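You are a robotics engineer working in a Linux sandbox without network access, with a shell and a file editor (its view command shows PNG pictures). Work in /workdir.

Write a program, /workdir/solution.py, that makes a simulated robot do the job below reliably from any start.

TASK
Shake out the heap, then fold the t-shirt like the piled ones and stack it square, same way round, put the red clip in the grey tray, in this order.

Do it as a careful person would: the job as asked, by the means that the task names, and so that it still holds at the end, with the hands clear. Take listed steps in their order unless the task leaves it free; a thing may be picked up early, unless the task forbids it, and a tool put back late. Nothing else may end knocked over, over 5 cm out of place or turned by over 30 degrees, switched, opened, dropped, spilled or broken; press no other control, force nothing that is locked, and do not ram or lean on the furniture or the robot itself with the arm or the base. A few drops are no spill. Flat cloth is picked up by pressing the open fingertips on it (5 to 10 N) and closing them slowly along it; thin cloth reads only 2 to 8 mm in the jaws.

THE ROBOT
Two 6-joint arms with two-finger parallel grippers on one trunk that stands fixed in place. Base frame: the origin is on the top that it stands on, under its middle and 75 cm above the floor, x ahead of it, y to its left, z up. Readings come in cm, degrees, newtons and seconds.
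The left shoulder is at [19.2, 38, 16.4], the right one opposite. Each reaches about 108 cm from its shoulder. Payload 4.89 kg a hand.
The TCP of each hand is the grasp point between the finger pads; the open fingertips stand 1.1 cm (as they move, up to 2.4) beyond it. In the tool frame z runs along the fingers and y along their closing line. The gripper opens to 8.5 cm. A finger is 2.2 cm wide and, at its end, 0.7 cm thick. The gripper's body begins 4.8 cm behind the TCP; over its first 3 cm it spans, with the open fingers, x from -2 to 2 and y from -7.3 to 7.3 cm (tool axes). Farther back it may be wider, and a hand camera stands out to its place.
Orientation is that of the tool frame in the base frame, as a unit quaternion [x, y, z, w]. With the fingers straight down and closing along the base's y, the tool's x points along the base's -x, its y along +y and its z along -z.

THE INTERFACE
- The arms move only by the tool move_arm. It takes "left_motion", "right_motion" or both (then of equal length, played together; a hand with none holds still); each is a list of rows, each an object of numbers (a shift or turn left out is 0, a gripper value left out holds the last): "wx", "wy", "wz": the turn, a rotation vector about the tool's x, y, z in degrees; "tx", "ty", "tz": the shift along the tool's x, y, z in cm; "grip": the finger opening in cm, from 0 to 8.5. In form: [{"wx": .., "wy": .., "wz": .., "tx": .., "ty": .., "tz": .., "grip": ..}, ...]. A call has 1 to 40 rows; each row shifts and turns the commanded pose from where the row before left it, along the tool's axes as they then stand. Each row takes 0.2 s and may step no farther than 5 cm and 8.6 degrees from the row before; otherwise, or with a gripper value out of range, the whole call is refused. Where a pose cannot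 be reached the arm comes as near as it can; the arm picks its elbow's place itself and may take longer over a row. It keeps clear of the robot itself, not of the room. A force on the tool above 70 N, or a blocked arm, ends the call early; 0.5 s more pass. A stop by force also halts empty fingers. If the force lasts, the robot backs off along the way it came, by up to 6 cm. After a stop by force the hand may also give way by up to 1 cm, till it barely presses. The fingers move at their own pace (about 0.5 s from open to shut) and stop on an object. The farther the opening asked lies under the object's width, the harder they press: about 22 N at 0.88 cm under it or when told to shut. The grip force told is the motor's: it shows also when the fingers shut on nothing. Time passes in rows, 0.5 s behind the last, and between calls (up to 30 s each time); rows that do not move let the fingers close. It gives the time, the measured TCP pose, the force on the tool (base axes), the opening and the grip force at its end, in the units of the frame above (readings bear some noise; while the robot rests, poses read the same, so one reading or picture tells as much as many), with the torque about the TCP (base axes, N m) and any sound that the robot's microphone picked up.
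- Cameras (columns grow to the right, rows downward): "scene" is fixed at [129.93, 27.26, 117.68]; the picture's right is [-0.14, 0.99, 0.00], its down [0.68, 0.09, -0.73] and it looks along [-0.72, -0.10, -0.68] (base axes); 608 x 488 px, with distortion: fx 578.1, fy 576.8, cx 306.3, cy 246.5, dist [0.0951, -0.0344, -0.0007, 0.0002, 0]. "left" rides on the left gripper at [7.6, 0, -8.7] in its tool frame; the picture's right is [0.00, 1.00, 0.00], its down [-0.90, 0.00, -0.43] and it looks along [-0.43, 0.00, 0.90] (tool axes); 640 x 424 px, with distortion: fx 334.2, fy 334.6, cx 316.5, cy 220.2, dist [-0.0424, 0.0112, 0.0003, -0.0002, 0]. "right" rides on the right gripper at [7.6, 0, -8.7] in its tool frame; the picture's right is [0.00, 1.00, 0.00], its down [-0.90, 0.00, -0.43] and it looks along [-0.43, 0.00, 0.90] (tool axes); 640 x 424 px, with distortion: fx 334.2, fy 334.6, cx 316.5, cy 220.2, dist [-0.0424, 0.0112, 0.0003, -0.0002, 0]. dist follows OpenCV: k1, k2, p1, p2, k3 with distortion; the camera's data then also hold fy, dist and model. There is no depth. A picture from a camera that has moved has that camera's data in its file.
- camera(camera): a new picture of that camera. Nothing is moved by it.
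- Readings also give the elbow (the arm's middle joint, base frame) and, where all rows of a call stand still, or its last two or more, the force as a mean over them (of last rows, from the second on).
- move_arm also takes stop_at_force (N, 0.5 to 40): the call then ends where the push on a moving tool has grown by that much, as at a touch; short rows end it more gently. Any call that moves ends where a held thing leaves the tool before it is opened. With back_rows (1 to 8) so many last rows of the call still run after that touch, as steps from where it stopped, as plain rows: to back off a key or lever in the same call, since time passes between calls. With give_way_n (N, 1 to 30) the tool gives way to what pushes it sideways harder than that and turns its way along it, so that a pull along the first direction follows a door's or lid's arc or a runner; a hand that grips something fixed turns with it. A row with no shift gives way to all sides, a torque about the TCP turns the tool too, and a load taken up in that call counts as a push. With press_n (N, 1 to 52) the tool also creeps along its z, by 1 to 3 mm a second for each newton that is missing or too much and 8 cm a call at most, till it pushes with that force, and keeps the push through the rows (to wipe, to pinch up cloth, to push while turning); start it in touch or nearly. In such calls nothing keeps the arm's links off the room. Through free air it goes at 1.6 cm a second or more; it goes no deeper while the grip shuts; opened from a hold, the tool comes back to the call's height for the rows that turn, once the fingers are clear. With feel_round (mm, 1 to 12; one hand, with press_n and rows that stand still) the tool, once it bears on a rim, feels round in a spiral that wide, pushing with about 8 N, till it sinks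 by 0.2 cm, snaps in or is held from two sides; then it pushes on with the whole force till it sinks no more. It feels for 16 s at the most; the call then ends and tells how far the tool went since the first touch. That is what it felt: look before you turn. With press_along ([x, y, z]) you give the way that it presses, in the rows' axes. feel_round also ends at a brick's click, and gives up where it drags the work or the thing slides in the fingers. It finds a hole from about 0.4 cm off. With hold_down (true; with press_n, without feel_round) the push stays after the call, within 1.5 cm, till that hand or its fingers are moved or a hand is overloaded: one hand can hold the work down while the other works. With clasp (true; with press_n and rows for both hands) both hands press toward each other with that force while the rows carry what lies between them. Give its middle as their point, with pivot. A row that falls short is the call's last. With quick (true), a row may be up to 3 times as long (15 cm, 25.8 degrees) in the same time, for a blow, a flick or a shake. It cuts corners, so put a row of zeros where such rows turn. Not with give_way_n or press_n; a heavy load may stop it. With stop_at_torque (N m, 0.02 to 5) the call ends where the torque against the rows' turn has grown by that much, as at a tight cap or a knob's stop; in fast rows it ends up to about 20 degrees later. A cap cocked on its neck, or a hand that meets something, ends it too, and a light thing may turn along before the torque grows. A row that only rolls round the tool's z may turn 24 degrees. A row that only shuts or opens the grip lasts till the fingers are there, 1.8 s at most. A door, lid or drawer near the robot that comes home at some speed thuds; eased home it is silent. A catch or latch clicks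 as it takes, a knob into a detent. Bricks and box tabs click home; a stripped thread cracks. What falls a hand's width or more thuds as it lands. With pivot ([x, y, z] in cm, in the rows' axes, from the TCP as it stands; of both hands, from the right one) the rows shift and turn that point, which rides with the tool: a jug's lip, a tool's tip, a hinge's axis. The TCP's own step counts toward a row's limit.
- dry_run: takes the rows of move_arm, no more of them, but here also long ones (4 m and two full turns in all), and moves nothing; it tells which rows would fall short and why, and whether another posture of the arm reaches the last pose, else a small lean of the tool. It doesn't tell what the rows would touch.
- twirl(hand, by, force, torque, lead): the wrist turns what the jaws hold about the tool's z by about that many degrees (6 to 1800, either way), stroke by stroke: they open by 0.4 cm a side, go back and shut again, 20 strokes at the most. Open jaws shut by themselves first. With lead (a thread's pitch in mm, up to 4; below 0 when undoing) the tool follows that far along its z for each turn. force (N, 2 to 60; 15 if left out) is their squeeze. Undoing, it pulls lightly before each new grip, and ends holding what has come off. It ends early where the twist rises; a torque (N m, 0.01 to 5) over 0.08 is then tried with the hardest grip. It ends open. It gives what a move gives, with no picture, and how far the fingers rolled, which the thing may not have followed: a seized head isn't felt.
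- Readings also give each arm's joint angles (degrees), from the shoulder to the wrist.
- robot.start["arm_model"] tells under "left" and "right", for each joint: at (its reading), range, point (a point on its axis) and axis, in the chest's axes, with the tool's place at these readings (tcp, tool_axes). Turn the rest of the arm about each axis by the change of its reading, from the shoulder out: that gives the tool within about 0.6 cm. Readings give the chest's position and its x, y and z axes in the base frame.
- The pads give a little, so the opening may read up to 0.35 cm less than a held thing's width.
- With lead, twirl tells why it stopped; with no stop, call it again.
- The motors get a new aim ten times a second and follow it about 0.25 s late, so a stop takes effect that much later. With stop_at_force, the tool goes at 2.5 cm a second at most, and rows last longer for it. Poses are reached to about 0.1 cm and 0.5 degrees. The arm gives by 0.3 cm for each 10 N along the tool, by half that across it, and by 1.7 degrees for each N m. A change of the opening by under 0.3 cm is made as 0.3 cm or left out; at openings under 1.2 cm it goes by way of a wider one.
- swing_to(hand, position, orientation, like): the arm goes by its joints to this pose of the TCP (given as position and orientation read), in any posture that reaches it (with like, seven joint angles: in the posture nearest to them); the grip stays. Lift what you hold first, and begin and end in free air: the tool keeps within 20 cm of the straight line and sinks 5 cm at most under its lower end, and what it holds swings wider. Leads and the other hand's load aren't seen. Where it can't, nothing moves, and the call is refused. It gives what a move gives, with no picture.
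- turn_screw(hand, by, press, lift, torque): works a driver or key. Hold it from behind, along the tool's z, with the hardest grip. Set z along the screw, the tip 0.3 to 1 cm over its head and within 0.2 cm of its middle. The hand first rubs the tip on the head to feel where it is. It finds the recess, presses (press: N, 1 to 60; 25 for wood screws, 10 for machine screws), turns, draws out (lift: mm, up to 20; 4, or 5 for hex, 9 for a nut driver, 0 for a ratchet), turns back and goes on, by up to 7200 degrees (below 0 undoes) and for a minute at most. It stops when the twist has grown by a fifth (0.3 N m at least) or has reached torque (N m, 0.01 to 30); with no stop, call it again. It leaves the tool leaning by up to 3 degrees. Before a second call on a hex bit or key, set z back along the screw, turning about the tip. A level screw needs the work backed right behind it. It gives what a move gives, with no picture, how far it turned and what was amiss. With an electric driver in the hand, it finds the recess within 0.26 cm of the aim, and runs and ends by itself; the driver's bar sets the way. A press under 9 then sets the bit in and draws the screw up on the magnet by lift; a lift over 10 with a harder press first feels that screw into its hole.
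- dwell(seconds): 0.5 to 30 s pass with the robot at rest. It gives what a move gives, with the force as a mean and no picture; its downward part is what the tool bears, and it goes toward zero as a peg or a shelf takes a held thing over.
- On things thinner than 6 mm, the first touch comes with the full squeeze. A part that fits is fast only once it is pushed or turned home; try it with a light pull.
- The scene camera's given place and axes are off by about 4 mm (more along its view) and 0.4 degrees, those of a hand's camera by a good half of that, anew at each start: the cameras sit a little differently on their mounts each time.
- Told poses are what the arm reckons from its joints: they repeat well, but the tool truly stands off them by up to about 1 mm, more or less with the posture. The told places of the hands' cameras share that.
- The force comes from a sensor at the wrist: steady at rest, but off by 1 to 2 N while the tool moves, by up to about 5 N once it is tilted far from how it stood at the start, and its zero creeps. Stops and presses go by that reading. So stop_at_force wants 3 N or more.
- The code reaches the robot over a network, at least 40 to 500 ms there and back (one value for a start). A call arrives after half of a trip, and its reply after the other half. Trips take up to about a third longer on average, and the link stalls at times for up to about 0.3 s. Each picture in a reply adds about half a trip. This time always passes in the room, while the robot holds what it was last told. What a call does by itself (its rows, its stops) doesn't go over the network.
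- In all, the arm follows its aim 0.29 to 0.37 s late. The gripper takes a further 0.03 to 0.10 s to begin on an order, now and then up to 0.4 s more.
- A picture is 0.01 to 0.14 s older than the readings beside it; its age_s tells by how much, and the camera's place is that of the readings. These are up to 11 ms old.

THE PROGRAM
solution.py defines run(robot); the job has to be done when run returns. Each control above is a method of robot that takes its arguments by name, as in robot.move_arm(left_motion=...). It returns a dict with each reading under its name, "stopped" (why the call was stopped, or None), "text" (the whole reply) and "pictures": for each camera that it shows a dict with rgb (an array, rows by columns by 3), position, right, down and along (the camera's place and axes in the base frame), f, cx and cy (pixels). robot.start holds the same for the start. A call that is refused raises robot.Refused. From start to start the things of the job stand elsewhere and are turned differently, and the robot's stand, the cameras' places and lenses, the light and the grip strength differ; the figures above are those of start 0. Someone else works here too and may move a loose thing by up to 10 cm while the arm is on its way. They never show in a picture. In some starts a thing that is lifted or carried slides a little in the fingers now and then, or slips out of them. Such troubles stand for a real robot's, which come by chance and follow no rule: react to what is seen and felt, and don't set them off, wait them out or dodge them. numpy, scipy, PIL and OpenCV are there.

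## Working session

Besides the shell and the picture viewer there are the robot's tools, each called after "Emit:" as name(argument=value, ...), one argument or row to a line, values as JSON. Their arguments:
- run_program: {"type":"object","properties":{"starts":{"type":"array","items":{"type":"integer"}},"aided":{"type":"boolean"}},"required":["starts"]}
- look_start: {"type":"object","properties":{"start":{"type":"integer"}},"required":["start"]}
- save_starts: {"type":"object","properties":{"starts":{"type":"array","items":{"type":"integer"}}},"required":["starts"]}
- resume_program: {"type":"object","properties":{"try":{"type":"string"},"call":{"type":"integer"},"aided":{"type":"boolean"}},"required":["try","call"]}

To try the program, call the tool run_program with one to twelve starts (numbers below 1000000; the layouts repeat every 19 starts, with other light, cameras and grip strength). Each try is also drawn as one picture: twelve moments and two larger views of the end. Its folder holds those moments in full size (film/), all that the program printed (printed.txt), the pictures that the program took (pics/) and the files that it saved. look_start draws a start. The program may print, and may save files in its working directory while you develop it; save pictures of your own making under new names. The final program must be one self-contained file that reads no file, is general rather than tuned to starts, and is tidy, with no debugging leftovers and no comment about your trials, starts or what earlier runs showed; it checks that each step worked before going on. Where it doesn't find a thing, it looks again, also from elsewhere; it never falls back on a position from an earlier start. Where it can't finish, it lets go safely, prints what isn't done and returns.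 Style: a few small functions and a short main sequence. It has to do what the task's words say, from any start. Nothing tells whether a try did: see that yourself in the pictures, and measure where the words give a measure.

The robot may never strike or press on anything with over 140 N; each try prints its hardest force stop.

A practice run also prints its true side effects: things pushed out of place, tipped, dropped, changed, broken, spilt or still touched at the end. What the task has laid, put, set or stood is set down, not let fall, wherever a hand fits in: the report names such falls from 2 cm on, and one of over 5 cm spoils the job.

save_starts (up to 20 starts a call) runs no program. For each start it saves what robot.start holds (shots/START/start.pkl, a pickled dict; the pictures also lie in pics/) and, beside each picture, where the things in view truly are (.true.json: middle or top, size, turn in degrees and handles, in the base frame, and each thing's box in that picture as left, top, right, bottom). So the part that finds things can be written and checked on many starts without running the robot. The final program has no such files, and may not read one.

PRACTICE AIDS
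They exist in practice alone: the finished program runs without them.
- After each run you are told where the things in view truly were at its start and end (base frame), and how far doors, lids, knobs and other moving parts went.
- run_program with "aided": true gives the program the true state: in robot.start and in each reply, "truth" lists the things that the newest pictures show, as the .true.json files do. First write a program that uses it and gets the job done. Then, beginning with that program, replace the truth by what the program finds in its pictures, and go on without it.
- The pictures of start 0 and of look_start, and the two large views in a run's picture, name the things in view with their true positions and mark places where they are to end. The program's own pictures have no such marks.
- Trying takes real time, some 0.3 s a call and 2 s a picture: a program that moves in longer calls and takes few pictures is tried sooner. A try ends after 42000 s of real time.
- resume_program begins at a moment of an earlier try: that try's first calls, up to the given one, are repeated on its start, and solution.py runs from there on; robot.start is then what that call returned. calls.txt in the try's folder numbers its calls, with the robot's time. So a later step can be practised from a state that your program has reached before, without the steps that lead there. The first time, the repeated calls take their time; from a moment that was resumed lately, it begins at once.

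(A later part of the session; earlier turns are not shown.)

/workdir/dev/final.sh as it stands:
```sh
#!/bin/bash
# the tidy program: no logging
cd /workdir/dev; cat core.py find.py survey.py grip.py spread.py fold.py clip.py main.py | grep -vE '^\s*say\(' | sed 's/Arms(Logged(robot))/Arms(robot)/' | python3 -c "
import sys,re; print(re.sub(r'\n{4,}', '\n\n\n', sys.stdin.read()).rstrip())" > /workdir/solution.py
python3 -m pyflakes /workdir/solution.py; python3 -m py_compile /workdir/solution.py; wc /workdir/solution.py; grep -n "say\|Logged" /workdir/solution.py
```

```bash
cd /workdir/dev; cat fold.py clip.py debug.py
```

```text
# ---------------------------------------------------------------- folding and stacking

def turn_over(arms, holds, unroll=None):
    """Pinches an edge with both hands and carries it over in a low arc."""
    pinch(arms, holds)
    ways = {h: unit(heading(k.travel)) for h, k in holds.items()}
    arms.go(**{h: [touching(k.spot + k.travel * (1 - np.cos(np.pi * f)) / 2, 0.38 * norm(k.travel) * np.sin(np.pi * f) + k.z * f,
                            k.yaw, k.lean - k.roll * f * ways[h], 0) for f in np.linspace(0, 1, 9)[1:]] for h, k in holds.items()})
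    let_go(arms, unroll, **ways)


def fold_side(arms, room, shirt, sign, half):
    """Turns one side over along the line half from the middle: one hand at the hem, one at the sleeve."""
    near = 'left' if sign > 0 else 'right'
    far = OTHER[near]

    def hold(hand, s, t, extra, back, z):
        spot, out = shirt.place(s, sign * t), sign * unit(shirt.angle + 90)
        yaw = -20 * sign if hand == near else shirt.angle
        lean = -np.clip(90 - 3 * norm(spot + 2 * out - BASE[hand]), 16, 46) * unit(yaw)
        return Hold(spot, sign * unit(yaw + 90), yaw, lean, -(2 * (t - half) + extra) * out - back * unit(shirt.angle), z, 24)
    cuff = np.clip(shirt.s[sign * shirt.t > (sign * shirt.t).max() - 3.5].mean(), 29.5, 31.5)
    reach = 33.5 - sign * shirt.place(cuff, 0)[1]
    t = max(13.5, min(shirt.side(cuff, sign) - 2.3, 19.5, max(reach, 16)))
    holds = {near: hold(near, 2.2, shirt.side(3, sign) - 2, 1.6, 0, 1.0), far: keep_off(room, lambda v: hold(far, cuff, v, 0.8, 1.2, 1.6), t, min(t, 16))}

    def over(hand, s, t, z):
        return pose(shirt.place(s, sign * t), z, holds[hand].yaw, holds[hand].lean)
    aside = {near: over(near, 20, 14, 17), far: over(far, 39, -16, 15)}
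    arms.go(**{near: [aside[near], holds[near].fingers(4, 8)], far: aside[far]})
    arms.go(**{far: [over(far, 38, 12, 10), holds[far].fingers(4, 8)]})
    turn_over(arms, holds, near)
    arms.go(**{far: [over(far, 39, 0, 10), aside[far]], near: over(near, 3, 3, 10)})
    arms.go(**{near: aside[near]})


def fold_half(arms, shirt, crease):
    """Turns the hem end over along the line crease from the hem."""
    u = unit(shirt.angle)
    s = 2.5 + max(0, NEAREST - shirt.place(2.5, -7)[0])
    holds = {h: level_hold(h, shirt.place(s, SIDE[h] * 6.1), -u, shirt.angle - 90 * SIDE[h], travel=(2 * (crease - s) - 1) * u, z=2.2, roll=45) for h in HANDS}
    holds['right'] = holds['right']._replace(lean=holds['left'].lean + 7 * unit(shirt.angle + 90))
    arms.together(pair(shirt.place(20, 0), 18, shirt.angle, 12), {h: k.fingers(4, 8) for h, k in holds.items()})
    turn_over(arms, holds)


def fold(arms, room, shirt):
    """Returns the folded shirt's outline, from its folded edge on, and the length of its hem half."""
    half = room.pile.width / 2
    fold_side(arms, room, shirt, -1, half)
    fold_side(arms, room, shirt, 1, half)
    strip = squared(view(arms, (38, room.lane.middle[1])), room.pile, shirt.origin, shirt.angle, (3, 32), 0.8)
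    sides = [strip.side(s, sign) for s in range(2, 35, 4) for sign in (1, -1)]
    say('strip', strip.origin.round(1), round(strip.angle, 1), np.round(sides, 1).tolist(), round(strip.t.min(), 1), round(strip.t.max(), 1))
    if min(sides) < half - 2.4 or abs(strip.t).max() > half + 1.4:
        raise Trouble('the sides did not fold straight')
    fold_half(arms, strip, LENGTH - room.pile.length + 0.7)
    bundle = squared(view(arms, (38, room.lane.middle[1])), room.pile, strip.place(20, 0), strip.angle, (2, 12), 1.2)
    crease = (bundle.origin - shirt.origin) @ unit(shirt.angle)
    say('bundle', bundle.origin.round(1), round(bundle.angle, 1), round(crease, 1), round(bundle.t.min(), 1), round(bundle.t.max(), 1), round(bundle.s.max(), 1), [round(bundle.start(t), 1) for t in (-6, 0, 6)])
    if abs(LENGTH - crease - room.pile.length - 0.5) > 2 or abs(bundle.t).max() > half + 1.8:
        raise Trouble('the shirt did not fold to the size of the pile')
    return bundle, crease


def check_stacked(picture, pile):
    """Compares the outline of the whole stack with the one that the pile had."""
    xy = grid((pile.middle[0] - 22, pile.middle[0] + 22), (pile.middle[1] - 22, pile.middle[1] + 22), 0.15)
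    points = np.vstack([xy[blob] for blob in blobs(teal(picture.sample(xy, pile.top + 0.6)), 200)] or [xy[0]]) - pile.middle
    s, t = points @ unit(pile.angle), points @ unit(pile.angle + 90)
    beyond = np.array([-s.min(), s.max(), -t.min(), t.max()]) - np.repeat([pile.length, pile.width], 2) / 2
    say('beyond', beyond.round(1))
    if abs(beyond).max() > 2.4 or abs(beyond.reshape(2, 2).sum(1)).max() > 3.5:
        raise Trouble('the shirt does not lie square on the pile')


def unstack(arms, room):
    """Lifts the shirt if it lies on the pile."""
    height = feel_height(arms, room.pile.middle)
    say('pile height', round(height, 2), round(room.pile.top, 2))
    if height > room.pile.top + 0.4:
        pinch(arms, {'right': level_hold('right', room.pile.middle + (0, 2), unit(-90), 0)}, height=height)
        arms.go(right=arms.at('right', (0, 0, 34)))


def iron_off(arms, way):
    """Opens a little and draws the upper fingers over the held edge, which unrolls it."""
    steps = ((0.2, 0.2, 0, 1.6), (0.7, 0.3, 3, 2.2), (2.5, 0.3, 10, 2.2), (5, 0.4, 17, 2.2), (6.5, 2.5, 22, 3), (6.5, 9, 22, 3))
    arms.go(**{h: [arms.at(h, (*(d * way), up), grip) + np.r_[0, 0, 0, 0, lean * way, 0] for d, up, lean, grip in steps] for h in HANDS})


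def stack(arms, room, bundle, crease):
    """Hangs the bundle from its folded edge and draws it over the near edge of the pile."""
    pile = measure_pile(arms, room.pile.middle, room.pile.top)
    u, v = unit(bundle.angle), unit(bundle.angle + 90)
    holds = {h: Hold(bundle.place(bundle.start(SIDE[h] * 6.2) + 4, SIDE[h] * 6.2), -u, bundle.angle - 90 * SIDE[h], 12 * u - SIDE[h] * 4 * v) for h in HANDS}
    arms.together(pair(bundle.place(4, 0), 22, bundle.angle, 12), {h: k.fingers(6.3, 9) for h, k in holds.items()})
    pinch(arms, holds, 6.3)
    arms.together(*(pair(bundle.place(s, 0), z, bundle.angle, 6.2, ahead) for s, z, ahead in ((5, 8, 6), (12, 22, -10), (12, 31, -25))))
    check_held(arms)

    def at(d, up, ahead, aside):
        return pair(pile.place(d - pile.length / 2, 0.3 - 0.03 * aside), pile.top + up, pile.angle, 6.2, ahead, aside)
    cramped = np.clip((29 - norm(pile.place(-pile.length / 2, 0) - BASE['right'])) / 13, 0, 1)
    hem, start, aside = crease - 5.2, 1.5 * cramped - 2.3, -3 - 17 * cramped
    arms.together(at(8, 26, -42, aside), at(start, 24, -48, aside))
    with suppress(Trouble):
        arms.together(at(start, hem, -48, aside), step=2)
    arms.together(at(3, hem - 0.4, -45, aside / 2), at(9.5, 10.5, -42, 0), at(15.3, 5, -40, 0), at(pile.length - 2.8, 1.3, -40, 0), step=3.5)
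    check_held(arms)
    iron_off(arms, unit(pile.angle))
    arms.go(left=PARK['left'])
    check_stacked(view(arms, (max(pile.middle[0] + 4, 32), pile.middle[1]), 48, 'right'), pile)


# ---------------------------------------------------------------- the clip

SEARCH_VIEWS = (((40, 48), 48), ((38, 28),), ((42, 58), 56), ((38, 0),))


def hover(arms, find, box, place):
    """Goes to place(box) and looks again from there, until the thing is seen where it was aimed at."""
    for _ in range(4):
        arms.go(left=place(box))
        seen = find(arms.look('left')) or box
        moved, box = norm(seen.middle - box.middle), seen
        if moved < 0.8:
            break
    return box


def tool_at(xy, z, yaw, lean, grip=np.nan):
    return np.r_[touching(xy, z, yaw, -lean * unit(yaw), 3)[:6], grip]


def outward(box):
    return heading(box.middle - BASE['left'])


def pick_clip(arms, clip, lean, by_ends):
    """Grips the clip by its sides or by its ends and lifts it; returns where it lay."""
    size = clip.length if by_ends else clip.width

    def astride(box, z):
        yaws = sorted((box.angle + 90 * by_ends + k for k in (-360, -180, 0, 180)), key=lambda a: abs(a - outward(box) + 20))[:2]
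        poses = [tool_at(box.middle, z, yaw, lean, min(size + 1.5, 8.5)) for yaw in yaws]
        return next((q for q in poses if elbow_room('left', q) >= 0), poses[0])
    clip = hover(arms, clip_in, clip, lambda box: astride(box, 9))
    arms.go(left=[astride(clip, 9), astride(clip, 4.2)])
    arms.go(left=astride(clip, 0.9), options={'stop_at_force': 6})
    low = arms.aim['left'][2] < astride(clip, 1.6)[2]
    arms.go(left=[arms.at('left', (0, 0, 0.02 * i), size - 1 if low else np.nan) for i in range(3)])
    arms.go(left=arms.at('left', (0, 0, 3 if by_ends and low else 9)))
    say('clip', clip, low, arms.width('left'), arms.last['left_grasp_force'])
    if not low or arms.width('left') < size - 0.8:
        raise Trouble('the clip was not gripped')
    return clip


def set_clip_down(arms, xy, yaw, lean, *heights):
    arms.go(left=[tool_at(xy, z, yaw, lean) for z in heights])
    arms.go(left=tool_at(xy, 0, yaw, lean), options={'stop_at_force': 3})
    arms.go(left=[arms.at('left', (0, 0, up), min(arms.width('left') + 1.2, 8.5)) for up in (0.05, 0.1, 0.15, 4, 12)])


def move_clip(arms, room, clip, tray, by_ends):
    """Puts the clip in the tray or, held by its ends, sets it where the fingers fit beside it."""
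    lean = np.clip(75 - 3 * norm(tray.middle - BASE['left']), 20, 40)
    clip = pick_clip(arms, clip, lean, by_ends)
    if by_ends:
        xy = clip.middle + 3.5 * unit(heading(clip.middle - tray.middle))
        set_clip_down(arms, np.minimum(xy, (room.edge - 5, np.inf)), arms.aim['left'][3], lean, 3)
    else:
        tray = hover(arms, lambda p: tray_in(p, room.edge), tray, lambda box: tool_at(box.middle + 8 * unit(outward(box)), 13, outward(box), lean))
        set_clip_down(arms, tray.middle, outward(tray), lean, 7, 3.5)


def stow_clip(arms, room):
    def both(picture):
        clip, tray = clip_in(picture), tray_in(picture, room.edge)
        return (clip, tray) if clip and tray else None
    missed = by_ends = False
    for attempts_left in range(7, -1, -1):
        clip, tray = search(arms, both, 'the clip or the tray', *SEARCH_VIEWS)
        say('clip and tray', clip, tray)
        if tray.distance(clip.middle) < -2.5:
            return
        hemmed_in = tray.distance([clip.place(s, t) for s in (-1, 1) for t in (-3.3, 3.3)]).min() < 0.3
        by_ends, missed = not by_ends if missed else hemmed_in, False
        try:
            if attempts_left:
                move_clip(arms, room, clip, tray, by_ends)
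        except Trouble as trouble:
            print('This attempt at the clip failed:', trouble)
            say('trouble', trouble)
            missed = not arms.last['stopped']
            put_down(arms, room)
    raise Trouble('the clip did not stay in the tray')

import time
def say(*a):
    with open('log.txt', 'a') as f: print(*a, file=f)

class Logged:
    def __init__(s, r): s.r, s.start, s.n, s.Refused = r, r.start, 0, r.Refused
    def __getattr__(s, name):
        def call(**kw):
            t = time.time(); L = getattr(s.r, name)(**kw); s.n += 1
            if name == 'dry_run': return L
            if name == 'camera':
                T = [th for th in L.get('truth', []) if th.get('name') == 'teal t-shirt' and 'own_corners' in th]
                say(f"[{s.n}] look {kw['camera']}", *[str([np.round(th['own_corners']).astype(int).tolist(), th['lies_open'], th['neck']]).replace(' ', '') for th in T])
                return L
            hs = [h for h in HANDS if h + '_motion' in kw]
            bad = [l for l in L['text'].split('\n') if 'out of reach' in l]
            say(f"[{s.n}] t={L['time']:.0f}", *[f"{h[0].upper()}{','.join(f'{v:.1f}' for v in L[h+'_position'])} F{L[h+'_wrist_force'][2]:.0f} w{L[h+'_width']:.2f}" for h in hs], (L['stopped'] or '')[:90], *[b[:10] + b[55:] for b in bad])
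            return L
        return call

def dry(a, **qs):
    m = {}
    for h, q in qs.items():
        path = subdivide({h: [a.aim[h]] + (list(q) if np.ndim(q) == 2 else [q])}, 15, 40)[h]
        m[h + '_motion'] = [row(tool(p), tool(r), r[6]) for p, r in zip(path, path[1:])]
    n = max(map(len, m.values())); m = {k: v + [{'tx': 0.0}] * (n - len(v)) for k, v in m.items()}
    t = a.robot.dry_run(**m)['text']
    return 'ok' if 'every row is in reach' in t else f'n={n} ' + t[t.find('row'):][:90].replace('\n', ' ')
```

```bash
cd /workdir; mkdir -p bak/ctx8 && cp dev/{core,find,survey,grip,spread,fold,clip,main}.py bak/ctx8/; dev/final.sh; cd dev; cat mock.py; python3 mock.py 038_start68 2>&1 | tail -20; cat finals.py; cat pic.py
```

```text
 1093  7120 51992 /workdir/solution.py
"""mock.py RUN: runs solution.py against a pose-tracking mock that replays RUN's pictures"""
import sys, os, glob, json, pickle, runpy, numpy as np, cv2
from scipy.spatial.transform import Rotation as Rot
run = sys.argv[1]; os.makedirs('/tmp/mock', exist_ok=True); os.chdir('/tmp/mock'); open('log.txt', 'w')
class Robot:
    class Refused(Exception): pass
    def __init__(s):
        s.start = pickle.load(open('/workdir/shots/0/start.pkl', 'rb')); s.L = {k: v for k, v in s.start.items() if k != 'pictures'}
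        s.pics = {c: sorted(glob.glob(f'/workdir/runs/{run}/pics/*{c}.png'))[c != 'scene':] for c in ('left', 'right', 'scene')}
    def move_arm(s, stop_at_force=None, quick=False, **m):
        L = s.L = dict(s.L, stopped=None, text=''); assert len({len(v) for v in m.values()}) == 1
        for k, rows in m.items():
            h = k.split('_')[0]; p, R = np.array(L[h + '_position'], float), Rot.from_quat(L[h + '_orientation']); assert 1 <= len(rows) <= 40
            for r in rows:
                t, w = np.array([r.get('t' + a, 0) for a in 'xyz']), np.array([r.get('w' + a, 0) for a in 'xyz']); f = 3 if quick else 1
                assert np.linalg.norm(t) <= 5 * f and np.linalg.norm(w) <= 8.6 * f, (t, w)
                if stop_at_force and p[2] < 7.5 and h == 'right': L['stopped'] = 'force'; break
                p = p + R.apply(t); R = R * Rot.from_rotvec(w, degrees=True)
                if 'grip' in r: assert 0 <= r['grip'] <= 8.5; L[h + '_width'] = max(r['grip'], 0.3); L[h + '_grasp_force'] = 20 * (r['grip'] < 0.2)
            L[h + '_position'], L[h + '_orientation'] = p.tolist(), R.as_quat().tolist()
        L['time'] += 0.2 * len(rows) + 0.5
        return L
    def camera(s, camera):
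        f = s.pics[camera].pop(0) if len(s.pics[camera]) > 1 else s.pics[camera][0]
        p = json.load(open(f[:-4] + '.json')); p['rgb'] = cv2.imread(f)[..., ::-1].copy()
        return dict(s.L, pictures={camera: p})
runpy.run_path('/workdir/solution.py')['run'](Robot())
This attempt at the clip failed: the clip was not gripped
"""finals.py RUNPREFIX: the last right-hand picture of each start, squared to the pile -> view/a.png"""
exec(open('/workdir/dev/sim.py').read())
import re
ims=[]
for d in sorted(glob.glob(f'/workdir/runs/{sys.argv[1]}_start*'), key=lambda d:int(d.split('start')[-1])):
    f=sorted(glob.glob(d+'/pics/*right.png'))[-1]; p=load(f)
    xy=grid((10,50),(p.eye[1]-22,p.eye[1]+22),0.15); b=blobs(teal(p.sample(xy,5.5)),3000)
    if not b: continue
    box=box_round(xy[b[0]]); st=grid((-14,14),(-13,13),0.11)
    im=p.sample(box.place(st[...,:1],st[...,1:]),5.5)[...,::-1].astype(float); im=np.clip(im*150/np.median(im[60:-60,60:-60,1]),0,255).astype(np.uint8).copy()
    cv2.putText(im,d.split('start')[-1]+f' {box.length:.1f}x{box.width:.1f} fill {b[0].sum()*.0225/box.length/box.width:.2f}',(3,12),0,0.42,(0,0,160),1); ims.append(im)
while len(ims)%6: ims.append(ims[0]*0)
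cv2.imwrite('/workdir/view/a.png',np.vstack([np.hstack(ims[i:i+6]) for i in range(0,len(ims),6)]))
"""pic.py RUN_PREFIX start:call ...: file names of the pictures taken at those calls (log.txt's [n])"""
import sys, glob, re
for a in sys.argv[2:]:
    s, calls = a.split(':'); d = f'runs/{sys.argv[1]}_start{s}'
    looks = [int(m[1]) for l in open(d + '/log.txt') if (m := re.match(r'\[(\d+)\] look', l))]
    fs = sorted(glob.glob(d + '/pics/*.png'))[-len(looks):]
    for c in calls.split(','): print(fs[looks.index(int(c))])
python3.13: No module named pyflakes
```

Emit:
run_program(
  starts=[107,108,109,110,111,112,113,114,115,116,117,118],
)

```text
start 107: the program ran to its end; ended at 596 s after 235 calls; force stops 0; side effects: none; picture: runs/050_start107/film.png
truly, at the start (base frame, cm): teal t-shirt middle [26.9, 10.1, 3.7], its own corners (two of the hem, then the upper outer ends) [[18.9, 10.1, 0.2], [26.3, 11.3, 0.1], [31.8, 0.7, 0.1], [21.5, 18.3, 0.1]], the middle of its top edge [35.2, 8.8, 0.5], 19% lying open; red clip middle [31.6, 48.8, 1.6], turned 83.0 degrees; grey tray top [21.4, 43.1, 1.0], turned 96.0 degrees; washcloth middle [17.0, 59.8, 2.2], its own corners [[18.1, 64.6, 0.3], [10.9, 55.8, 0.3], [20.4, 57.7, 3.9], [26.3, 66.8, 0.3]], 28% lying open; clip tray middle [21.4, 43.1, 2.0], turned 96.0 degrees; returns board middle [26.6, 43.7, 0.3], turned 96.0 degrees; folded teal t-shirt middle [30.7, -27.5, 3.7], turned 108.0 degrees; folded teal t-shirt middle [30.4, -27.0, 1.6], turned 106.0 degrees; stock board middle [31.2, -26.8, 0.3], turned 107.0 degrees
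truly, at the end (base frame, cm): teal t-shirt middle [32.4, -27.1, 6.3], its own corners (two of the hem, then the upper outer ends) [[23.9, -34.0, 5.7], [21.0, -25.6, 5.7], [28.7, -29.0, 5.3], [30.6, -29.7, 7.6]], the middle of its top edge [21.4, -30.2, 5.8], 27% lying open; red clip middle [19.6, 43.8, 2.0], turned 7.0 degrees; grey tray top [21.4, 43.1, 1.0], turned 96.0 degrees; folded teal t-shirt middle [30.7, -27.5, 3.7], turned 108.0 degrees; folded teal t-shirt middle [30.5, -27.0, 1.6], turned 106.0 degrees; stock board middle [31.2, -26.8, 0.3], turned 107.0 degrees; returns board middle [26.6, 43.7, 0.3], turned 96.0 degrees; clip tray middle [21.4, 43.1, 2.0], turned 96.0 degrees; left drawer of the table middle [30.2, -26.0, -9.5], slid to 0.0 (shut 0.0, open 31.0); right drawer of the table middle [30.2, 34.0, -9.5], slid to 0.0 (shut 0.0, open 31.0)
truly, parts that move: left drawer of the table slides from 0 (shut) to 310 (open) mm: 0 at the start, 0 to 0 on the way, 0 at the end; right drawer of the table slides from 0 (shut) to 310 (open) mm: 0 at the start, 0 to 0 on the way, 0 at the end; brown mailer left front ear turns from 90 (shut) to 0 (open) degrees: -0 at the start, -0 to -0 on the way, -0 at the end; brown mailer front wall turns from 90 (shut) to 0 (open) degrees: 0 at the start, 0 to 0 on the way, 0 at the end; brown mailer right front ear turns from 90 (shut) to 0 (open) degrees: -0 at the start, -0 to -0 on the way, -0 at the end
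This attempt at the shirt failed: the hem did not come to lie open

start 108: the program ran to its end; ended at 1464 s after 721 calls; force stops 0; side effects: none; picture: runs/050_start108/film.png
truly, at the start (base frame, cm): teal t-shirt middle [26.9, 20.1, 3.7], its own corners (two of the hem, then the upper outer ends) [[18.9, 20.1, 0.2], [26.3, 21.3, 0.1], [31.8, 10.7, 0.1], [21.5, 28.3, 0.1]], the middle of its top edge [35.2, 18.8, 0.5], 19% lying open; red clip middle [38.5, 54.8, 1.6], turned -153.0 degrees; grey tray top [30.2, 43.8, 0.9], turned 87.0 degrees; washcloth middle [17.0, 69.8, 2.2], its own corners [[18.1, 74.6, 0.3], [10.9, 65.8, 0.3], [20.4, 67.7, 3.9], [26.3, 76.8, 0.3]], 28% lying open; folded teal t-shirt middle [32.6, -18.6, 3.7], turned 96.0 degrees; folded teal t-shirt middle [32.4, -18.1, 1.6], turned 94.0 degrees; returns board middle [29.0, 51.8, 0.3], turned 100.0 degrees; stock board middle [33.3, -18.0, 0.3], turned 95.0 degrees; clip tray middle [30.2, 43.7, 1.8], turned 87.0 degrees
truly, at the end (base frame, cm): teal t-shirt middle [34.5, 19.4, 0.6], its own corners (two of the hem, then the upper outer ends) [[13.2, 10.0, 2.3], [11.0, 28.5, 0.2], [46.9, 35.8, 0.7], [44.6, 23.4, 1.9]], the middle of its top edge [52.7, 18.5, -1.7], 66% lying open; red clip middle [30.1, 44.1, 1.9], turned -175.0 degrees; grey tray top [30.2, 43.8, 0.9], turned 87.0 degrees; folded teal t-shirt middle [32.2, -18.8, 3.7], turned 97.0 degrees; stock board middle [32.8, -18.2, 0.3], turned 96.0 degrees; clip tray middle [30.2, 43.7, 1.8], turned 87.0 degrees; returns board middle [29.0, 51.8, 0.3], turned 100.0 degrees; right drawer of the table middle [30.2, 44.0, -9.5], slid to 0.0 (shut 0.0, open 31.0)
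truly, parts that move: right drawer of the table slides from 0 (shut) to 310 (open) mm: 0 at the start, 0 to 0 on the way, 0 at the end; left drawer of the table slides from 0 (shut) to 310 (open) mm: 0 at the start, 0 to 0 on the way, 0 at the end; brown mailer front wall turns from 90 (shut) to 0 (open) degrees: 0 at the start, 0 to 0 on the way, 0 at the end; brown mailer left front ear turns from 90 (shut) to 0 (open) degrees: -0 at the start, -0 to -0 on the way, -0 at the end; brown mailer right front ear turns from 90 (shut) to 0 (open) degrees: -0 at the start, -0 to -0 on the way, -0 at the end
This attempt at the shirt failed: an arm fell short
This attempt at the shirt failed: the hem did not come to lie open
This attempt at the shirt failed: stopped in row 5 (left hand): the arm was blocked (arm near the other arm); the commanded pose is now the measured one
This attempt at the shirt failed: the hem did not come to lie open
This attempt at the shirt failed: stopped in row 5 (left hand): the arm was blocked (arm near the other arm); the commanded pose is now the measured one
This attempt at the shirt failed: stopped in row 5 (left hand): the arm was blocked (arm near the other arm); the commanded pose is now the measured one
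This attempt at the shirt failed: the hem did not come to lie open
This attempt at the shirt failed: the hem did not come to lie open
This attempt at the shirt failed: stopped in row 5 (left hand): the arm was blocked (arm near the other arm); the commanded pose is now the measured one
Not done: the shirt is not folded and stacked

start 109: the program ran to its end; ended at 565 s after 266 calls; force stops 0; side effects: none; picture: runs/050_start109/film.png
truly, at the start (base frame, cm): teal t-shirt middle [26.9, 20.1, 3.7], its own corners (two of the hem, then the upper outer ends) [[18.9, 20.1, 0.2], [26.3, 21.3, 0.1], [31.8, 10.7, 0.1], [21.5, 28.3, 0.1]], the middle of its top edge [35.2, 18.8, 0.5], 19% lying open; red clip middle [39.2, 52.7, 1.6], turned 142.0 degrees; grey tray top [25.5, 53.9, 1.0], turned 90.0 degrees; washcloth middle [17.0, 69.8, 2.2], its own corners [[18.1, 74.6, 0.3], [10.9, 65.8, 0.3], [20.4, 67.7, 3.9], [26.3, 76.8, 0.3]], 28% lying open; clip tray middle [25.5, 53.9, 2.0], turned 90.0 degrees; returns board middle [30.7, 53.9, 0.3], turned 90.0 degrees; folded teal t-shirt middle [27.7, -15.3, 3.7], turned 64.0 degrees; folded teal t-shirt middle [28.3, -15.1, 1.6], turned 62.0 degrees; stock board middle [28.6, -15.2, 0.3], turned 63.0 degrees
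truly, at the end (base frame, cm): teal t-shirt middle [29.7, -16.4, 6.0], its own corners (two of the hem, then the upper outer ends) [[18.0, -15.8, 5.7], [22.2, -8.4, 6.5], [24.5, -19.0, 5.7], [29.4, -12.8, 6.1]], the middle of its top edge [20.5, -12.0, 5.8], 26% lying open; red clip middle [25.2, 53.9, 2.0], turned -148.0 degrees; grey tray top [25.5, 53.9, 1.0], turned 90.0 degrees; folded teal t-shirt middle [27.7, -15.3, 3.7], turned 64.0 degrees; folded teal t-shirt middle [28.3, -15.1, 1.6], turned 62.0 degrees; stock board middle [28.6, -15.2, 0.3], turned 63.0 degrees; left drawer of the table middle [30.2, -16.0, -9.5], slid to 0.0 (shut 0.0, open 31.0); returns board middle [30.7, 53.9, 0.3], turned 90.0 degrees; clip tray middle [25.5, 53.9, 2.0], turned 90.0 degrees; right drawer of the table middle [30.2, 44.0, -9.5], slid to 0.0 (shut 0.0, open 31.0)
truly, parts that move: left drawer of the table slides from 0 (shut) to 310 (open) mm: 0 at the start, 0 to 0 on the way, 0 at the end; right drawer of the table slides from 0 (shut) to 310 (open) mm: 0 at the start, 0 to 0 on the way, 0 at the end; brown mailer right outer wall turns from 90 (shut) to 0 (open) degrees: -0 at the start, -0 to -0 on the way, -0 at the end; brown mailer right inner wall turns from 90 (shut) to 0 (open) degrees: 0 at the start, 0 to 0 on the way, 0 at the end; brown mailer front wall turns from 90 (shut) to 0 (open) degrees: 0 at the start, 0 to 0 on the way, 0 at the end; brown mailer left front ear turns from 90 (shut) to 0 (open) degrees: -0 at the start, -0 to -0 on the way, -0 at the end; brown mailer right front ear turns from 90 (shut) to 0 (open) degrees: -0 at the start, -0 to -0 on the way, -0 at the end
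This attempt at the shirt failed: the hem did not come to lie open
This attempt at the shirt failed: the hem did not come to lie open

start 110: the program ran to its end; ended at 276 s after 133 calls; force stops 0; side effects: none; picture: runs/050_start110/film.png
truly, at the start (base frame, cm): teal t-shirt middle [26.1, 9.9, 3.7], its own corners (two of the hem, then the upper outer ends) [[34.1, 9.9, 0.2], [26.7, 8.7, 0.1], [21.2, 19.3, 0.1], [31.5, 1.7, 0.1]], the middle of its top edge [17.8, 11.2, 0.5], 19% lying open; red clip middle [38.9, 48.6, 1.6], turned 111.0 degrees; grey tray top [24.5, 44.7, 1.0], turned 85.0 degrees; washcloth middle [17.0, 59.8, 2.2], its own corners [[18.1, 64.6, 0.3], [10.9, 55.8, 0.3], [20.4, 57.7, 3.9], [26.3, 66.8, 0.3]], 28% lying open; clip tray middle [24.5, 44.7, 2.0], turned 85.0 degrees; returns board middle [29.7, 44.2, 0.3], turned 85.0 degrees
truly, at the end (base frame, cm): teal t-shirt middle [31.5, -30.2, 6.1], its own corners (two of the hem, then the upper outer ends) [[23.2, -37.1, 5.4], [20.9, -27.6, 6.0], [26.4, -30.6, 5.3], [26.7, -27.3, 7.1]], the middle of its top edge [21.4, -29.8, 5.5], 26% lying open; red clip middle [24.3, 44.9, 2.0], turned -171.0 degrees; grey tray top [24.5, 44.7, 1.0], turned 85.0 degrees; folded teal t-shirt middle [30.0, -30.4, 3.7], turned 92.0 degrees; folded teal t-shirt middle [30.1, -29.7, 1.6], turned 90.0 degrees; stock board middle [30.7, -29.9, 0.3], turned 91.0 degrees; returns board middle [29.7, 44.2, 0.3], turned 85.0 degrees; clip tray middle [24.5, 44.7, 2.0], turned 85.0 degrees; right drawer of the table middle [30.2, 34.0, -9.5], slid to 0.0 (shut 0.0, open 31.0)
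truly, parts that move: right drawer of the table slides from 0 (shut) to 310 (open) mm: 0 at the start, 0 to 0 on the way, 0 at the end; left drawer of the table slides from 0 (shut) to 310 (open) mm: 0 at the start, 0 to 0 on the way, 0 at the end; brown mailer front wall turns from 90 (shut) to 0 (open) degrees: 0 at the start, 0 to 0 on the way, 0 at the end; brown mailer right front ear turns from 90 (shut) to 0 (open) degrees: -0 at the start, -0 to -0 on the way, -0 at the end; brown mailer left front ear turns from 90 (shut) to 0 (open) degrees: -0 at the start, -0 to -0 on the way, -0 at the end

start 111: the program ran to its end; ended at 322 s after 131 calls; force stops 0; side effects: none; picture: runs/050_start111/film.png
truly, at the start (base frame, cm): teal t-shirt middle [26.9, 10.1, 3.7], its own corners (two of the hem, then the upper outer ends) [[18.9, 10.1, 0.2], [26.3, 11.3, 0.1], [31.8, 0.7, 0.1], [21.5, 18.3, 0.1]], the middle of its top edge [35.2, 8.8, 0.5], 19% lying open; red clip middle [36.9, 51.6, 1.5], turned -24.0 degrees; grey tray top [26.9, 43.7, 1.0], turned -94.0 degrees; washcloth middle [17.0, 59.8, 2.2], its own corners [[18.1, 64.6, 0.3], [10.9, 55.8, 0.3], [20.4, 57.7, 3.9], [26.3, 66.8, 0.3]], 28% lying open; clip tray middle [26.9, 43.7, 2.0], turned -94.0 degrees; returns board middle [30.5, 45.0, 0.3], turned 90.0 degrees; folded teal t-shirt middle [33.3, -28.4, 3.7], turned 92.0 degrees; folded teal t-shirt middle [33.3, -27.7, 1.6], turned 90.0 degrees
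truly, at the end (base frame, cm): teal t-shirt middle [34.8, -27.7, 6.3], its own corners (two of the hem, then the upper outer ends) [[26.8, -34.0, 5.7], [25.7, -24.4, 6.0], [29.6, -25.4, 7.4], [28.3, -30.4, 5.8]], the middle of its top edge [25.0, -25.7, 5.0], 25% lying open; red clip middle [27.0, 44.1, 2.0], turned 7.0 degrees; grey tray top [26.8, 43.7, 1.0], turned -94.0 degrees; folded teal t-shirt middle [33.3, -28.4, 3.7], turned 92.0 degrees; folded teal t-shirt middle [33.3, -27.7, 1.6], turned 90.0 degrees; stock board middle [34.0, -27.9, 0.3], turned 91.0 degrees; clip tray middle [26.8, 43.7, 2.0], turned -94.0 degrees; returns board middle [30.5, 45.0, 0.3], turned 90.0 degrees; left drawer of the table middle [30.2, -26.0, -9.5], slid to 0.0 (shut 0.0, open 31.0); right drawer of the table middle [30.2, 34.0, -9.5], slid to 0.0 (shut 0.0, open 31.0)
truly, parts that move: left drawer of the table slides from 0 (shut) to 310 (open) mm: 0 at the start, 0 to 0 on the way, 0 at the end; right drawer of the table slides from 0 (shut) to 310 (open) mm: 0 at the start, 0 to 0 on the way, 0 at the end; brown mailer left front ear turns from 90 (shut) to 0 (open) degrees: -0 at the start, -0 to -0 on the way, -0 at the end; brown mailer front wall turns from 90 (shut) to 0 (open) degrees: 0 at the start, 0 to 0 on the way, 0 at the end; brown mailer right front ear turns from 90 (shut) to 0 (open) degrees: -0 at the start, -0 to -0 on the way, -0 at the end

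start 112: the program ran to its end; ended at 322 s after 131 calls; force stops 0; side effects: none; picture: runs/050_start112/film.png
truly, at the start (base frame, cm): teal t-shirt middle [26.1, 19.9, 3.7], its own corners (two of the hem, then the upper outer ends) [[34.1, 19.9, 0.2], [26.7, 18.7, 0.1], [21.2, 29.3, 0.1], [31.5, 11.7, 0.1]], the middle of its top edge [17.8, 21.2, 0.5], 19% lying open; red clip middle [40.5, 61.8, 1.5], turned -3.0 degrees; grey tray top [30.4, 51.3, 1.0], turned 136.0 degrees; washcloth middle [17.0, 69.8, 2.2], its own corners [[18.1, 74.6, 0.3], [10.9, 65.8, 0.3], [20.4, 67.7, 3.9], [26.3, 76.8, 0.3]], 28% lying open; folded teal t-shirt middle [29.0, -17.1, 3.7], turned 62.0 degrees; folded teal t-shirt middle [29.7, -16.9, 1.6], turned 59.0 degrees; stock board middle [29.9, -17.0, 0.3], turned 61.0 degrees; clip tray middle [30.4, 51.3, 2.0], turned 136.0 degrees; returns board middle [32.6, 55.4, 0.3], turned 89.0 degrees
truly, at the end (base frame, cm): teal t-shirt middle [30.8, -17.4, 6.3], its own corners (two of the hem, then the upper outer ends) [[20.2, -15.5, 5.9], [22.8, -11.3, 6.5], [26.9, -19.2, 5.8], [29.0, -14.6, 6.6]], the middle of its top edge [21.6, -12.0, 6.3], 25% lying open; red clip middle [29.6, 50.9, 2.0], turned 20.0 degrees; grey tray top [30.4, 51.3, 1.0], turned 135.0 degrees; folded teal t-shirt middle [29.0, -17.1, 3.7], turned 62.0 degrees; folded teal t-shirt middle [29.7, -16.9, 1.6], turned 59.0 degrees; stock board middle [29.9, -17.0, 0.3], turned 61.0 degrees; clip tray middle [30.4, 51.3, 2.0], turned 135.0 degrees; returns board middle [32.6, 55.3, 0.3], turned 89.0 degrees; right drawer of the table middle [30.2, 44.0, -9.5], slid to 0.0 (shut 0.0, open 31.0)
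truly, parts that move: right drawer of the table slides from 0 (shut) to 310 (open) mm: 0 at the start, 0 to 0 on the way, 0 at the end; left drawer of the table slides from 0 (shut) to 310 (open) mm: 0 at the start, 0 to 0 on the way, 0 at the end; brown mailer front wall turns from 90 (shut) to 0 (open) degrees: 0 at the start, 0 to 0 on the way, 0 at the end; brown mailer left front ear turns from 90 (shut) to 0 (open) degrees: -0 at the start, -0 to -0 on the way, -0 at the end; brown mailer right front ear turns from 90 (shut) to 0 (open) degrees: -0 at the start, -0 to -0 on the way, -0 at the end

start 113: the program ran to its end; ended at 466 s after 211 calls; force stops 0; side effects: none; picture: runs/050_start113/film.png
truly, at the start (base frame, cm): teal t-shirt middle [26.9, 10.1, 3.7], its own corners (two of the hem, then the upper outer ends) [[18.9, 10.1, 0.2], [26.3, 11.3, 0.1], [31.8, 0.7, 0.1], [21.5, 18.3, 0.1]], the middle of its top edge [35.2, 8.8, 0.5], 19% lying open; red clip middle [39.2, 43.2, 1.6], turned -31.0 degrees; grey tray top [23.1, 43.6, 1.0], turned 90.0 degrees; returns board middle [28.3, 43.6, 0.3], turned 90.0 degrees; clip tray middle [23.1, 43.6, 2.0], turned 90.0 degrees; washcloth middle [17.0, 59.8, 2.2], its own corners [[18.1, 64.6, 0.3], [10.9, 55.8, 0.3], [20.4, 57.7, 3.9], [26.3, 66.8, 0.3]], 28% lying open
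truly, at the end (base frame, cm): teal t-shirt middle [33.0, -29.9, 6.2], its own corners (two of the hem, then the upper outer ends) [[21.9, -39.3, 4.2], [20.2, -30.1, 7.2], [30.8, -32.3, 6.7], [30.4, -30.4, 6.4]], the middle of its top edge [24.4, -33.5, 6.3], 27% lying open; red clip middle [22.5, 44.0, 2.0], turned 8.0 degrees; grey tray top [23.1, 43.6, 1.0], turned 90.0 degrees; folded teal t-shirt middle [30.8, -30.1, 3.7], turned 106.0 degrees; folded teal t-shirt middle [30.5, -29.8, 1.6], turned 103.0 degrees; stock board middle [31.3, -29.4, 0.3], turned 105.0 degrees; returns board middle [28.3, 43.6, 0.3], turned 90.0 degrees; clip tray middle [23.1, 43.6, 2.0], turned 90.0 degrees
truly, parts that move: brown mailer front wall turns from 90 (shut) to 0 (open) degrees: 0 at the start, 0 to 0 on the way, 0 at the end; left drawer of the table slides from 0 (shut) to 310 (open) mm: 0 at the start, 0 to 0 on the way, 0 at the end; right drawer of the table slides from 0 (shut) to 310 (open) mm: 0 at the start, 0 to 0 on the way, 0 at the end; brown mailer right front ear turns from 90 (shut) to 0 (open) degrees: -0 at the start, -0 to -0 on the way, -0 at the end; brown mailer left front ear turns from 90 (shut) to 0 (open) degrees: -0 at the start, -0 to -0 on the way, -0 at the end
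This attempt at the shirt failed: the hem did not come to lie open

start 114: the program ran to its end; ended at 300 s after 137 calls; force stops 0; side effects: none; picture: runs/050_start114/film.png
truly, at the start (base frame, cm): teal t-shirt middle [26.9, 10.1, 3.7], its own corners (two of the hem, then the upper outer ends) [[18.9, 10.1, 0.2], [26.3, 11.3, 0.1], [31.8, 0.7, 0.1], [21.5, 18.3, 0.1]], the middle of its top edge [35.2, 8.8, 0.5], 19% lying open; red clip middle [30.9, 50.8, 1.6], turned 156.0 degrees; grey tray top [21.2, 44.1, 1.0], turned 95.0 degrees; washcloth middle [17.0, 59.8, 2.2], its own corners [[18.1, 64.6, 0.3], [10.9, 55.8, 0.3], [20.4, 57.7, 3.9], [26.3, 66.8, 0.3]], 28% lying open; clip tray middle [21.2, 44.1, 2.0], turned 95.0 degrees; returns board middle [26.4, 44.5, 0.3], turned 95.0 degrees; folded teal t-shirt middle [31.0, -25.0, 3.7], turned 88.0 degrees; folded teal t-shirt middle [31.2, -24.0, 1.6], turned 86.0 degrees; stock board middle [31.8, -24.6, 0.3], turned 87.0 degrees
truly, at the end (base frame, cm): teal t-shirt middle [32.4, -25.4, 6.1], its own corners (two of the hem, then the upper outer ends) [[23.3, -27.5, 6.5], [21.8, -21.4, 5.2], [27.3, -26.8, 5.5], [26.5, -28.1, 7.0]], the middle of its top edge [22.0, -25.0, 4.9], 25% lying open; red clip middle [20.5, 45.0, 2.0], turned -169.0 degrees; grey tray top [21.2, 44.1, 1.0], turned 95.0 degrees; folded teal t-shirt middle [31.0, -25.0, 3.7], turned 88.0 degrees; folded teal t-shirt middle [31.2, -24.0, 1.6], turned 86.0 degrees; stock board middle [31.8, -24.6, 0.3], turned 87.0 degrees; returns board middle [26.4, 44.5, 0.3], turned 95.0 degrees; clip tray middle [21.2, 44.1, 2.0], turned 95.0 degrees; left drawer of the table middle [30.2,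 -26.0, -9.5], slid to 0.0 (shut 0.0, open 31.0); right drawer of the table middle [30.2, 34.0, -9.5], slid to 0.0 (shut 0.0, open 31.0)
truly, parts that move: left drawer of the table slides from 0 (shut) to 310 (open) mm: 0 at the start, 0 to 0 on the way, 0 at the end; right drawer of the table slides from 0 (shut) to 310 (open) mm: 0 at the start, 0 to 0 on the way, 0 at the end; brown mailer left front ear turns from 90 (shut) to 0 (open) degrees: -0 at the start, -0 to -0 on the way, -0 at the end; brown mailer front wall turns from 90 (shut) to 0 (open) degrees: 0 at the start, 0 to 0 on the way, 0 at the end; brown mailer right front ear turns from 90 (shut) to 0 (open) degrees: -0 at the start, -0 to -0 on the way, -0 at the end

start 115: the program ran to its end; ended at 539 s after 248 calls; force stops 0; side effects: none; picture: runs/050_start115/film.png
truly, at the start (base frame, cm): teal t-shirt middle [26.1, 9.9, 3.7], its own corners (two of the hem, then the upper outer ends) [[34.1, 9.9, 0.2], [26.7, 8.7, 0.1], [21.2, 19.3, 0.1], [31.5, 1.7, 0.1]], the middle of its top edge [17.8, 11.2, 0.5], 19% lying open; red clip middle [35.5, 38.1, 1.6], turned -30.0 degrees; grey tray top [25.9, 42.6, 1.0], turned 89.0 degrees; returns board middle [31.1, 42.5, 0.3], turned 89.0 degrees; clip tray middle [25.9, 42.6, 2.0], turned 89.0 degrees; washcloth middle [17.0, 59.8, 2.2], its own corners [[18.1, 64.6, 0.3], [10.9, 55.8, 0.3], [20.4, 57.7, 3.9], [26.3, 66.8, 0.3]], 28% lying open; right drawer of the table middle [30.2, 34.0, -9.5], slid to 0.0 (shut 0.0, open 31.0)
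truly, at the end (base frame, cm): teal t-shirt middle [33.0, -26.3, 6.3], its own corners (two of the hem, then the upper outer ends) [[22.2, -33.1, 5.6], [23.9, -20.7, 5.4], [28.4, -27.8, 5.3], [26.1, -29.3, 6.4]], the middle of its top edge [22.6, -25.1, 5.1], 25% lying open; red clip middle [25.7, 42.7, 2.0], turned 3.0 degrees; grey tray top [25.9, 42.6, 1.0], turned 89.0 degrees; folded teal t-shirt middle [32.1, -26.7, 3.7], turned 84.0 degrees; stock board middle [32.8, -26.3, 0.3], turned 83.0 degrees; returns board middle [31.1, 42.5, 0.3], turned 89.0 degrees; clip tray middle [25.9, 42.6, 2.0], turned 89.0 degrees; right drawer of the table middle [30.2, 34.0, -9.5], slid to 0.0 (shut 0.0, open 31.0)
truly, parts that move: right drawer of the table slides from 0 (shut) to 310 (open) mm: 0 at the start, 0 to 0 on the way, 0 at the end; left drawer of the table slides from 0 (shut) to 310 (open) mm: 0 at the start, 0 to 0 on the way, 0 at the end; brown mailer front wall turns from 90 (shut) to 0 (open) degrees: 0 at the start, 0 to 0 on the way, 0 at the end; brown mailer right front ear turns from 90 (shut) to 0 (open) degrees: -0 at the start, -0 to -0 on the way, -0 at the end; brown mailer left front ear turns from 90 (shut) to 0 (open) degrees: -0 at the start, -0 to -0 on the way, -0 at the end
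This attempt at the shirt failed: the hem did not come to lie open
This attempt at the shirt failed: the hem did not come to lie open

start 116: the program ran to its end; ended at 294 s after 135 calls; force stops 0; side effects: none; picture: runs/050_start116/film.png
truly, at the start (base frame, cm): teal t-shirt middle [26.1, 14.9, 3.7], its own corners (two of the hem, then the upper outer ends) [[34.1, 14.9, 0.2], [26.7, 13.7, 0.1], [21.2, 24.3, 0.1], [31.5, 6.7, 0.1]], the middle of its top edge [17.8, 16.2, 0.5], 19% lying open; red clip middle [38.9, 54.7, 1.6], turned 143.0 degrees; grey tray top [25.0, 45.5, 1.0], turned 104.0 degrees; washcloth middle [17.0, 64.8, 2.2], its own corners [[18.1, 69.6, 0.3], [10.9, 60.8, 0.3], [20.4, 62.7, 3.9], [26.3, 71.8, 0.3]], 28% lying open; clip tray middle [25.0, 45.5, 2.0], turned 104.0 degrees; returns board middle [30.1, 46.8, 0.3], turned 104.0 degrees; folded teal t-shirt middle [28.3, -23.0, 3.7], turned 79.0 degrees; folded teal t-shirt middle [28.7, -21.9, 1.6], turned 76.0 degrees; stock board middle [29.2, -22.7, 0.3], turned 77.0 degrees
truly, at the end (base frame, cm): teal t-shirt middle [29.7, -23.2, 6.4], its own corners (two of the hem, then the upper outer ends) [[20.1, -26.0, 5.4], [20.7, -16.5, 5.4], [27.4, -26.3, 6.6], [27.5, -29.1, 7.2]], the middle of its top edge [19.4, -21.1, 4.9], 25% lying open; red clip middle [25.2, 45.6, 2.0], turned -169.0 degrees; grey tray top [25.0, 45.5, 1.0], turned 104.0 degrees; folded teal t-shirt middle [28.4, -23.0, 3.7], turned 79.0 degrees; folded teal t-shirt middle [28.7, -21.9, 1.6], turned 76.0 degrees; stock board middle [29.2, -22.7, 0.3], turned 77.0 degrees; clip tray middle [25.0, 45.5, 2.0], turned 104.0 degrees; returns board middle [30.1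, 46.8, 0.3], turned 104.0 degrees; left drawer of the table middle [30.2, -21.0, -9.5], slid to 0.0 (shut 0.0, open 31.0); right drawer of the table middle [30.2, 39.0, -9.5], slid to 0.0 (shut 0.0, open 31.0)
truly, parts that move: left drawer of the table slides from 0 (shut) to 310 (open) mm: 0 at the start, 0 to 0 on the way, 0 at the end; right drawer of the table slides from 0 (shut) to 310 (open) mm: 0 at the start, 0 to 0 on the way, 0 at the end; brown mailer left front ear turns from 90 (shut) to 0 (open) degrees: -0 at the start, -0 to -0 on the way, -0 at the end; brown mailer front wall turns from 90 (shut) to 0 (open) degrees: 0 at the start, 0 to 0 on the way, 0 at the end; brown mailer right front ear turns from 90 (shut) to 0 (open) degrees: -0 at the start, -0 to -0 on the way, -0 at the end

start 117: the program ran to its end; ended at 391 s after 156 calls; force stops 0; side effects: none; picture: runs/050_start117/film.png
truly, at the start (base frame, cm): teal t-shirt middle [26.1, 19.9, 3.7], its own corners (two of the hem, then the upper outer ends) [[34.1, 19.9, 0.2], [26.7, 18.7, 0.1], [21.2, 29.3, 0.1], [31.5, 11.7, 0.1]], the middle of its top edge [17.8, 21.2, 0.5], 19% lying open; red clip middle [42.4, 58.2, 1.5], turned -142.0 degrees; grey tray top [27.0, 52.1, 1.0], turned 29.0 degrees; washcloth middle [17.0, 69.8, 2.2], its own corners [[18.1, 74.6, 0.3], [10.9, 65.8, 0.3], [20.4, 67.7, 3.9], [26.3, 76.8, 0.3]], 28% lying open; clip tray middle [27.0, 52.1, 2.0], turned 29.0 degrees; returns board middle [30.5, 55.0, 0.3], turned 90.0 degrees; folded teal t-shirt middle [26.1, -19.7, 3.7], turned 97.0 degrees; folded teal t-shirt middle [25.9, -19.3, 1.6], turned 95.0 degrees; stock board middle [26.8, -19.1, 0.3], turned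 96.0 degrees
truly, at the end (base frame, cm): teal t-shirt middle [27.1, -18.6, 6.3], its own corners (two of the hem, then the upper outer ends) [[17.9, -24.8, 6.0], [17.2, -18.7, 5.6], [23.2, -23.2, 5.7], [20.6, -19.4, 6.9]], the middle of its top edge [16.3, -18.7, 5.3], 24% lying open; red clip middle [26.9, 51.9, 2.0], turned -154.0 degrees; grey tray top [27.1, 52.2, 1.0], turned 29.0 degrees; folded teal t-shirt middle [26.1, -19.7, 3.7], turned 97.0 degrees; stock board middle [26.8, -19.1, 0.3], turned 96.0 degrees; clip tray middle [27.1, 52.2, 2.0], turned 29.0 degrees; returns board middle [30.5, 55.0, 0.3], turned 90.0 degrees; right drawer of the table middle [30.2, 44.0, -9.5], slid to 0.0 (shut 0.0, open 31.0)
truly, parts that move: right drawer of the table slides from 0 (shut) to 310 (open) mm: 0 at the start, 0 to 0 on the way, 0 at the end; left drawer of the table slides from 0 (shut) to 310 (open) mm: 0 at the start, 0 to 0 on the way, 0 at the end; brown mailer front wall turns from 90 (shut) to 0 (open) degrees: 0 at the start, 0 to 0 on the way, 0 at the end; brown mailer left front ear turns from 90 (shut) to 0 (open) degrees: -0 at the start, -0 to -0 on the way, -0 at the end; brown mailer right front ear turns from 90 (shut) to 0 (open) degrees: -0 at the start, -0 to -0 on the way, -0 at the end

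start 118: the program ran to its end; ended at 1328 s after 671 calls; force stops 0; side effects: none; picture: runs/050_start118/film.png
truly, at the start (base frame, cm): teal t-shirt middle [37.8, 67.1, 3.7], its own corners (two of the hem, then the upper outer ends) [[37.3, 75.0, 0.2], [38.9, 67.8, 0.1], [28.8, 61.6, 0.1], [45.7, 73.1, 0.2]], the middle of its top edge [37.1, 58.7, 0.5], 19% lying open; red clip middle [36.5, 50.5, 1.6], turned 0.0 degrees; grey tray top [24.8, 44.6, 1.0], turned -17.0 degrees; clip tray middle [24.8, 44.6, 2.0], turned -17.0 degrees; returns board middle [27.0, 47.2, 0.3], turned 101.0 degrees; folded teal t-shirt middle [26.3, -20.9, 3.7], turned 103.0 degrees; folded teal t-shirt middle [26.1, -20.7, 1.6], turned 101.0 degrees
truly, at the end (base frame, cm): teal t-shirt middle [38.8, 20.8, 1.9], its own corners (two of the hem, then the upper outer ends) [[34.4, 6.2, 0.2], [36.6, -0.6, 0.7], [35.1, 22.3, 0.1], [30.2, 30.8, 0.3]], the middle of its top edge [39.7, 34.7, 1.5], 33% lying open; red clip middle [24.6, 45.0, 2.0], turned 9.0 degrees; grey tray top [24.8, 44.6, 1.0], turned -17.0 degrees; folded teal t-shirt middle [26.3, -20.9, 3.7], turned 103.0 degrees; folded teal t-shirt middle [26.1, -20.7, 1.6], turned 101.0 degrees; stock board middle [26.9, -20.3, 0.3], turned 102.0 degrees; clip tray middle [24.8, 44.6, 2.0], turned -17.0 degrees; returns board middle [27.0, 47.2, 0.3], turned 101.0 degrees; left drawer of the table middle [25.2, -21.0, -9.5], slid to 0.0 (shut 0.0, open 31.0); right drawer of the table middle [25.2, 39.0, -9.5], slid to 0.0 (shut 0.0, open 31.0)
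truly, parts that move: left drawer of the table slides from 0 (shut) to 310 (open) mm: 0 at the start, 0 to 0 on the way, 0 at the end; right drawer of the table slides from 0 (shut) to 310 (open) mm: 0 at the start, 0 to 0 on the way, 0 at the end; brown mailer left front ear turns from 90 (shut) to 0 (open) degrees: -0 at the start, -0 to -0 on the way, -0 at the end; brown mailer front wall turns from 90 (shut) to 0 (open) degrees: 0 at the start, 0 to 0 on the way, 0 at the end; brown mailer right front ear turns from 90 (shut) to 0 (open) degrees: -0 at the start, -0 to -0 on the way, -0 at the end
This attempt at the shirt failed: the shirt did not fold to the size of the pile
This attempt at the shirt failed: the hem did not come to lie open
This attempt at the shirt failed: the hem did not come to lie open
This attempt at the shirt failed: the hem did not come to lie open
This attempt at the shirt failed: the hem did not come to lie open
This attempt at the shirt failed: the hem did not come to lie open
This attempt at the shirt failed: the hem did not come to lie open
This attempt at the shirt failed: the hem did not come to lie open
This attempt at the shirt failed: the hem did not come to lie open
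Not done: the shirt is not folded and stacked
```

```bash
cd /workdir; cd dev; python3 finals.py 050; ls ../runs/050_start108; head -30 ../runs/050_start108/calls.txt | cut -c1-250; ls ../runs/050_start108/pics | wc -l
```

```text
calls.txt
film
film.png
pics
printed.txt
solution.py
1 2.7 s move_arm
2 5.7 s move_arm
3 5.8 s camera
4 10.0 s move_arm
5 10.1 s camera
6 12.0 s move_arm
7 17.6 s move_arm
8 19.1 s move_arm
9 20.6 s move_arm
10 20.7 s camera
11 23.2 s move_arm
12 23.3 s camera
13 24.7 s move_arm
14 24.7 s camera
15 27.7 s move_arm
16 30.4 s move_arm
17 31.9 s move_arm
18 38.0 s move_arm
19 39.1 s move_arm
20 39.1 s camera
21 41.1 s move_arm
22 41.2 s camera
23 43.1 s move_arm
24 43.2 s camera
25 46.7 s move_arm
26 49.4 s move_arm
27 51.6 s move_arm
28 54.5 s move_arm
29 54.6 s camera
30 56.5 s move_arm
274
```

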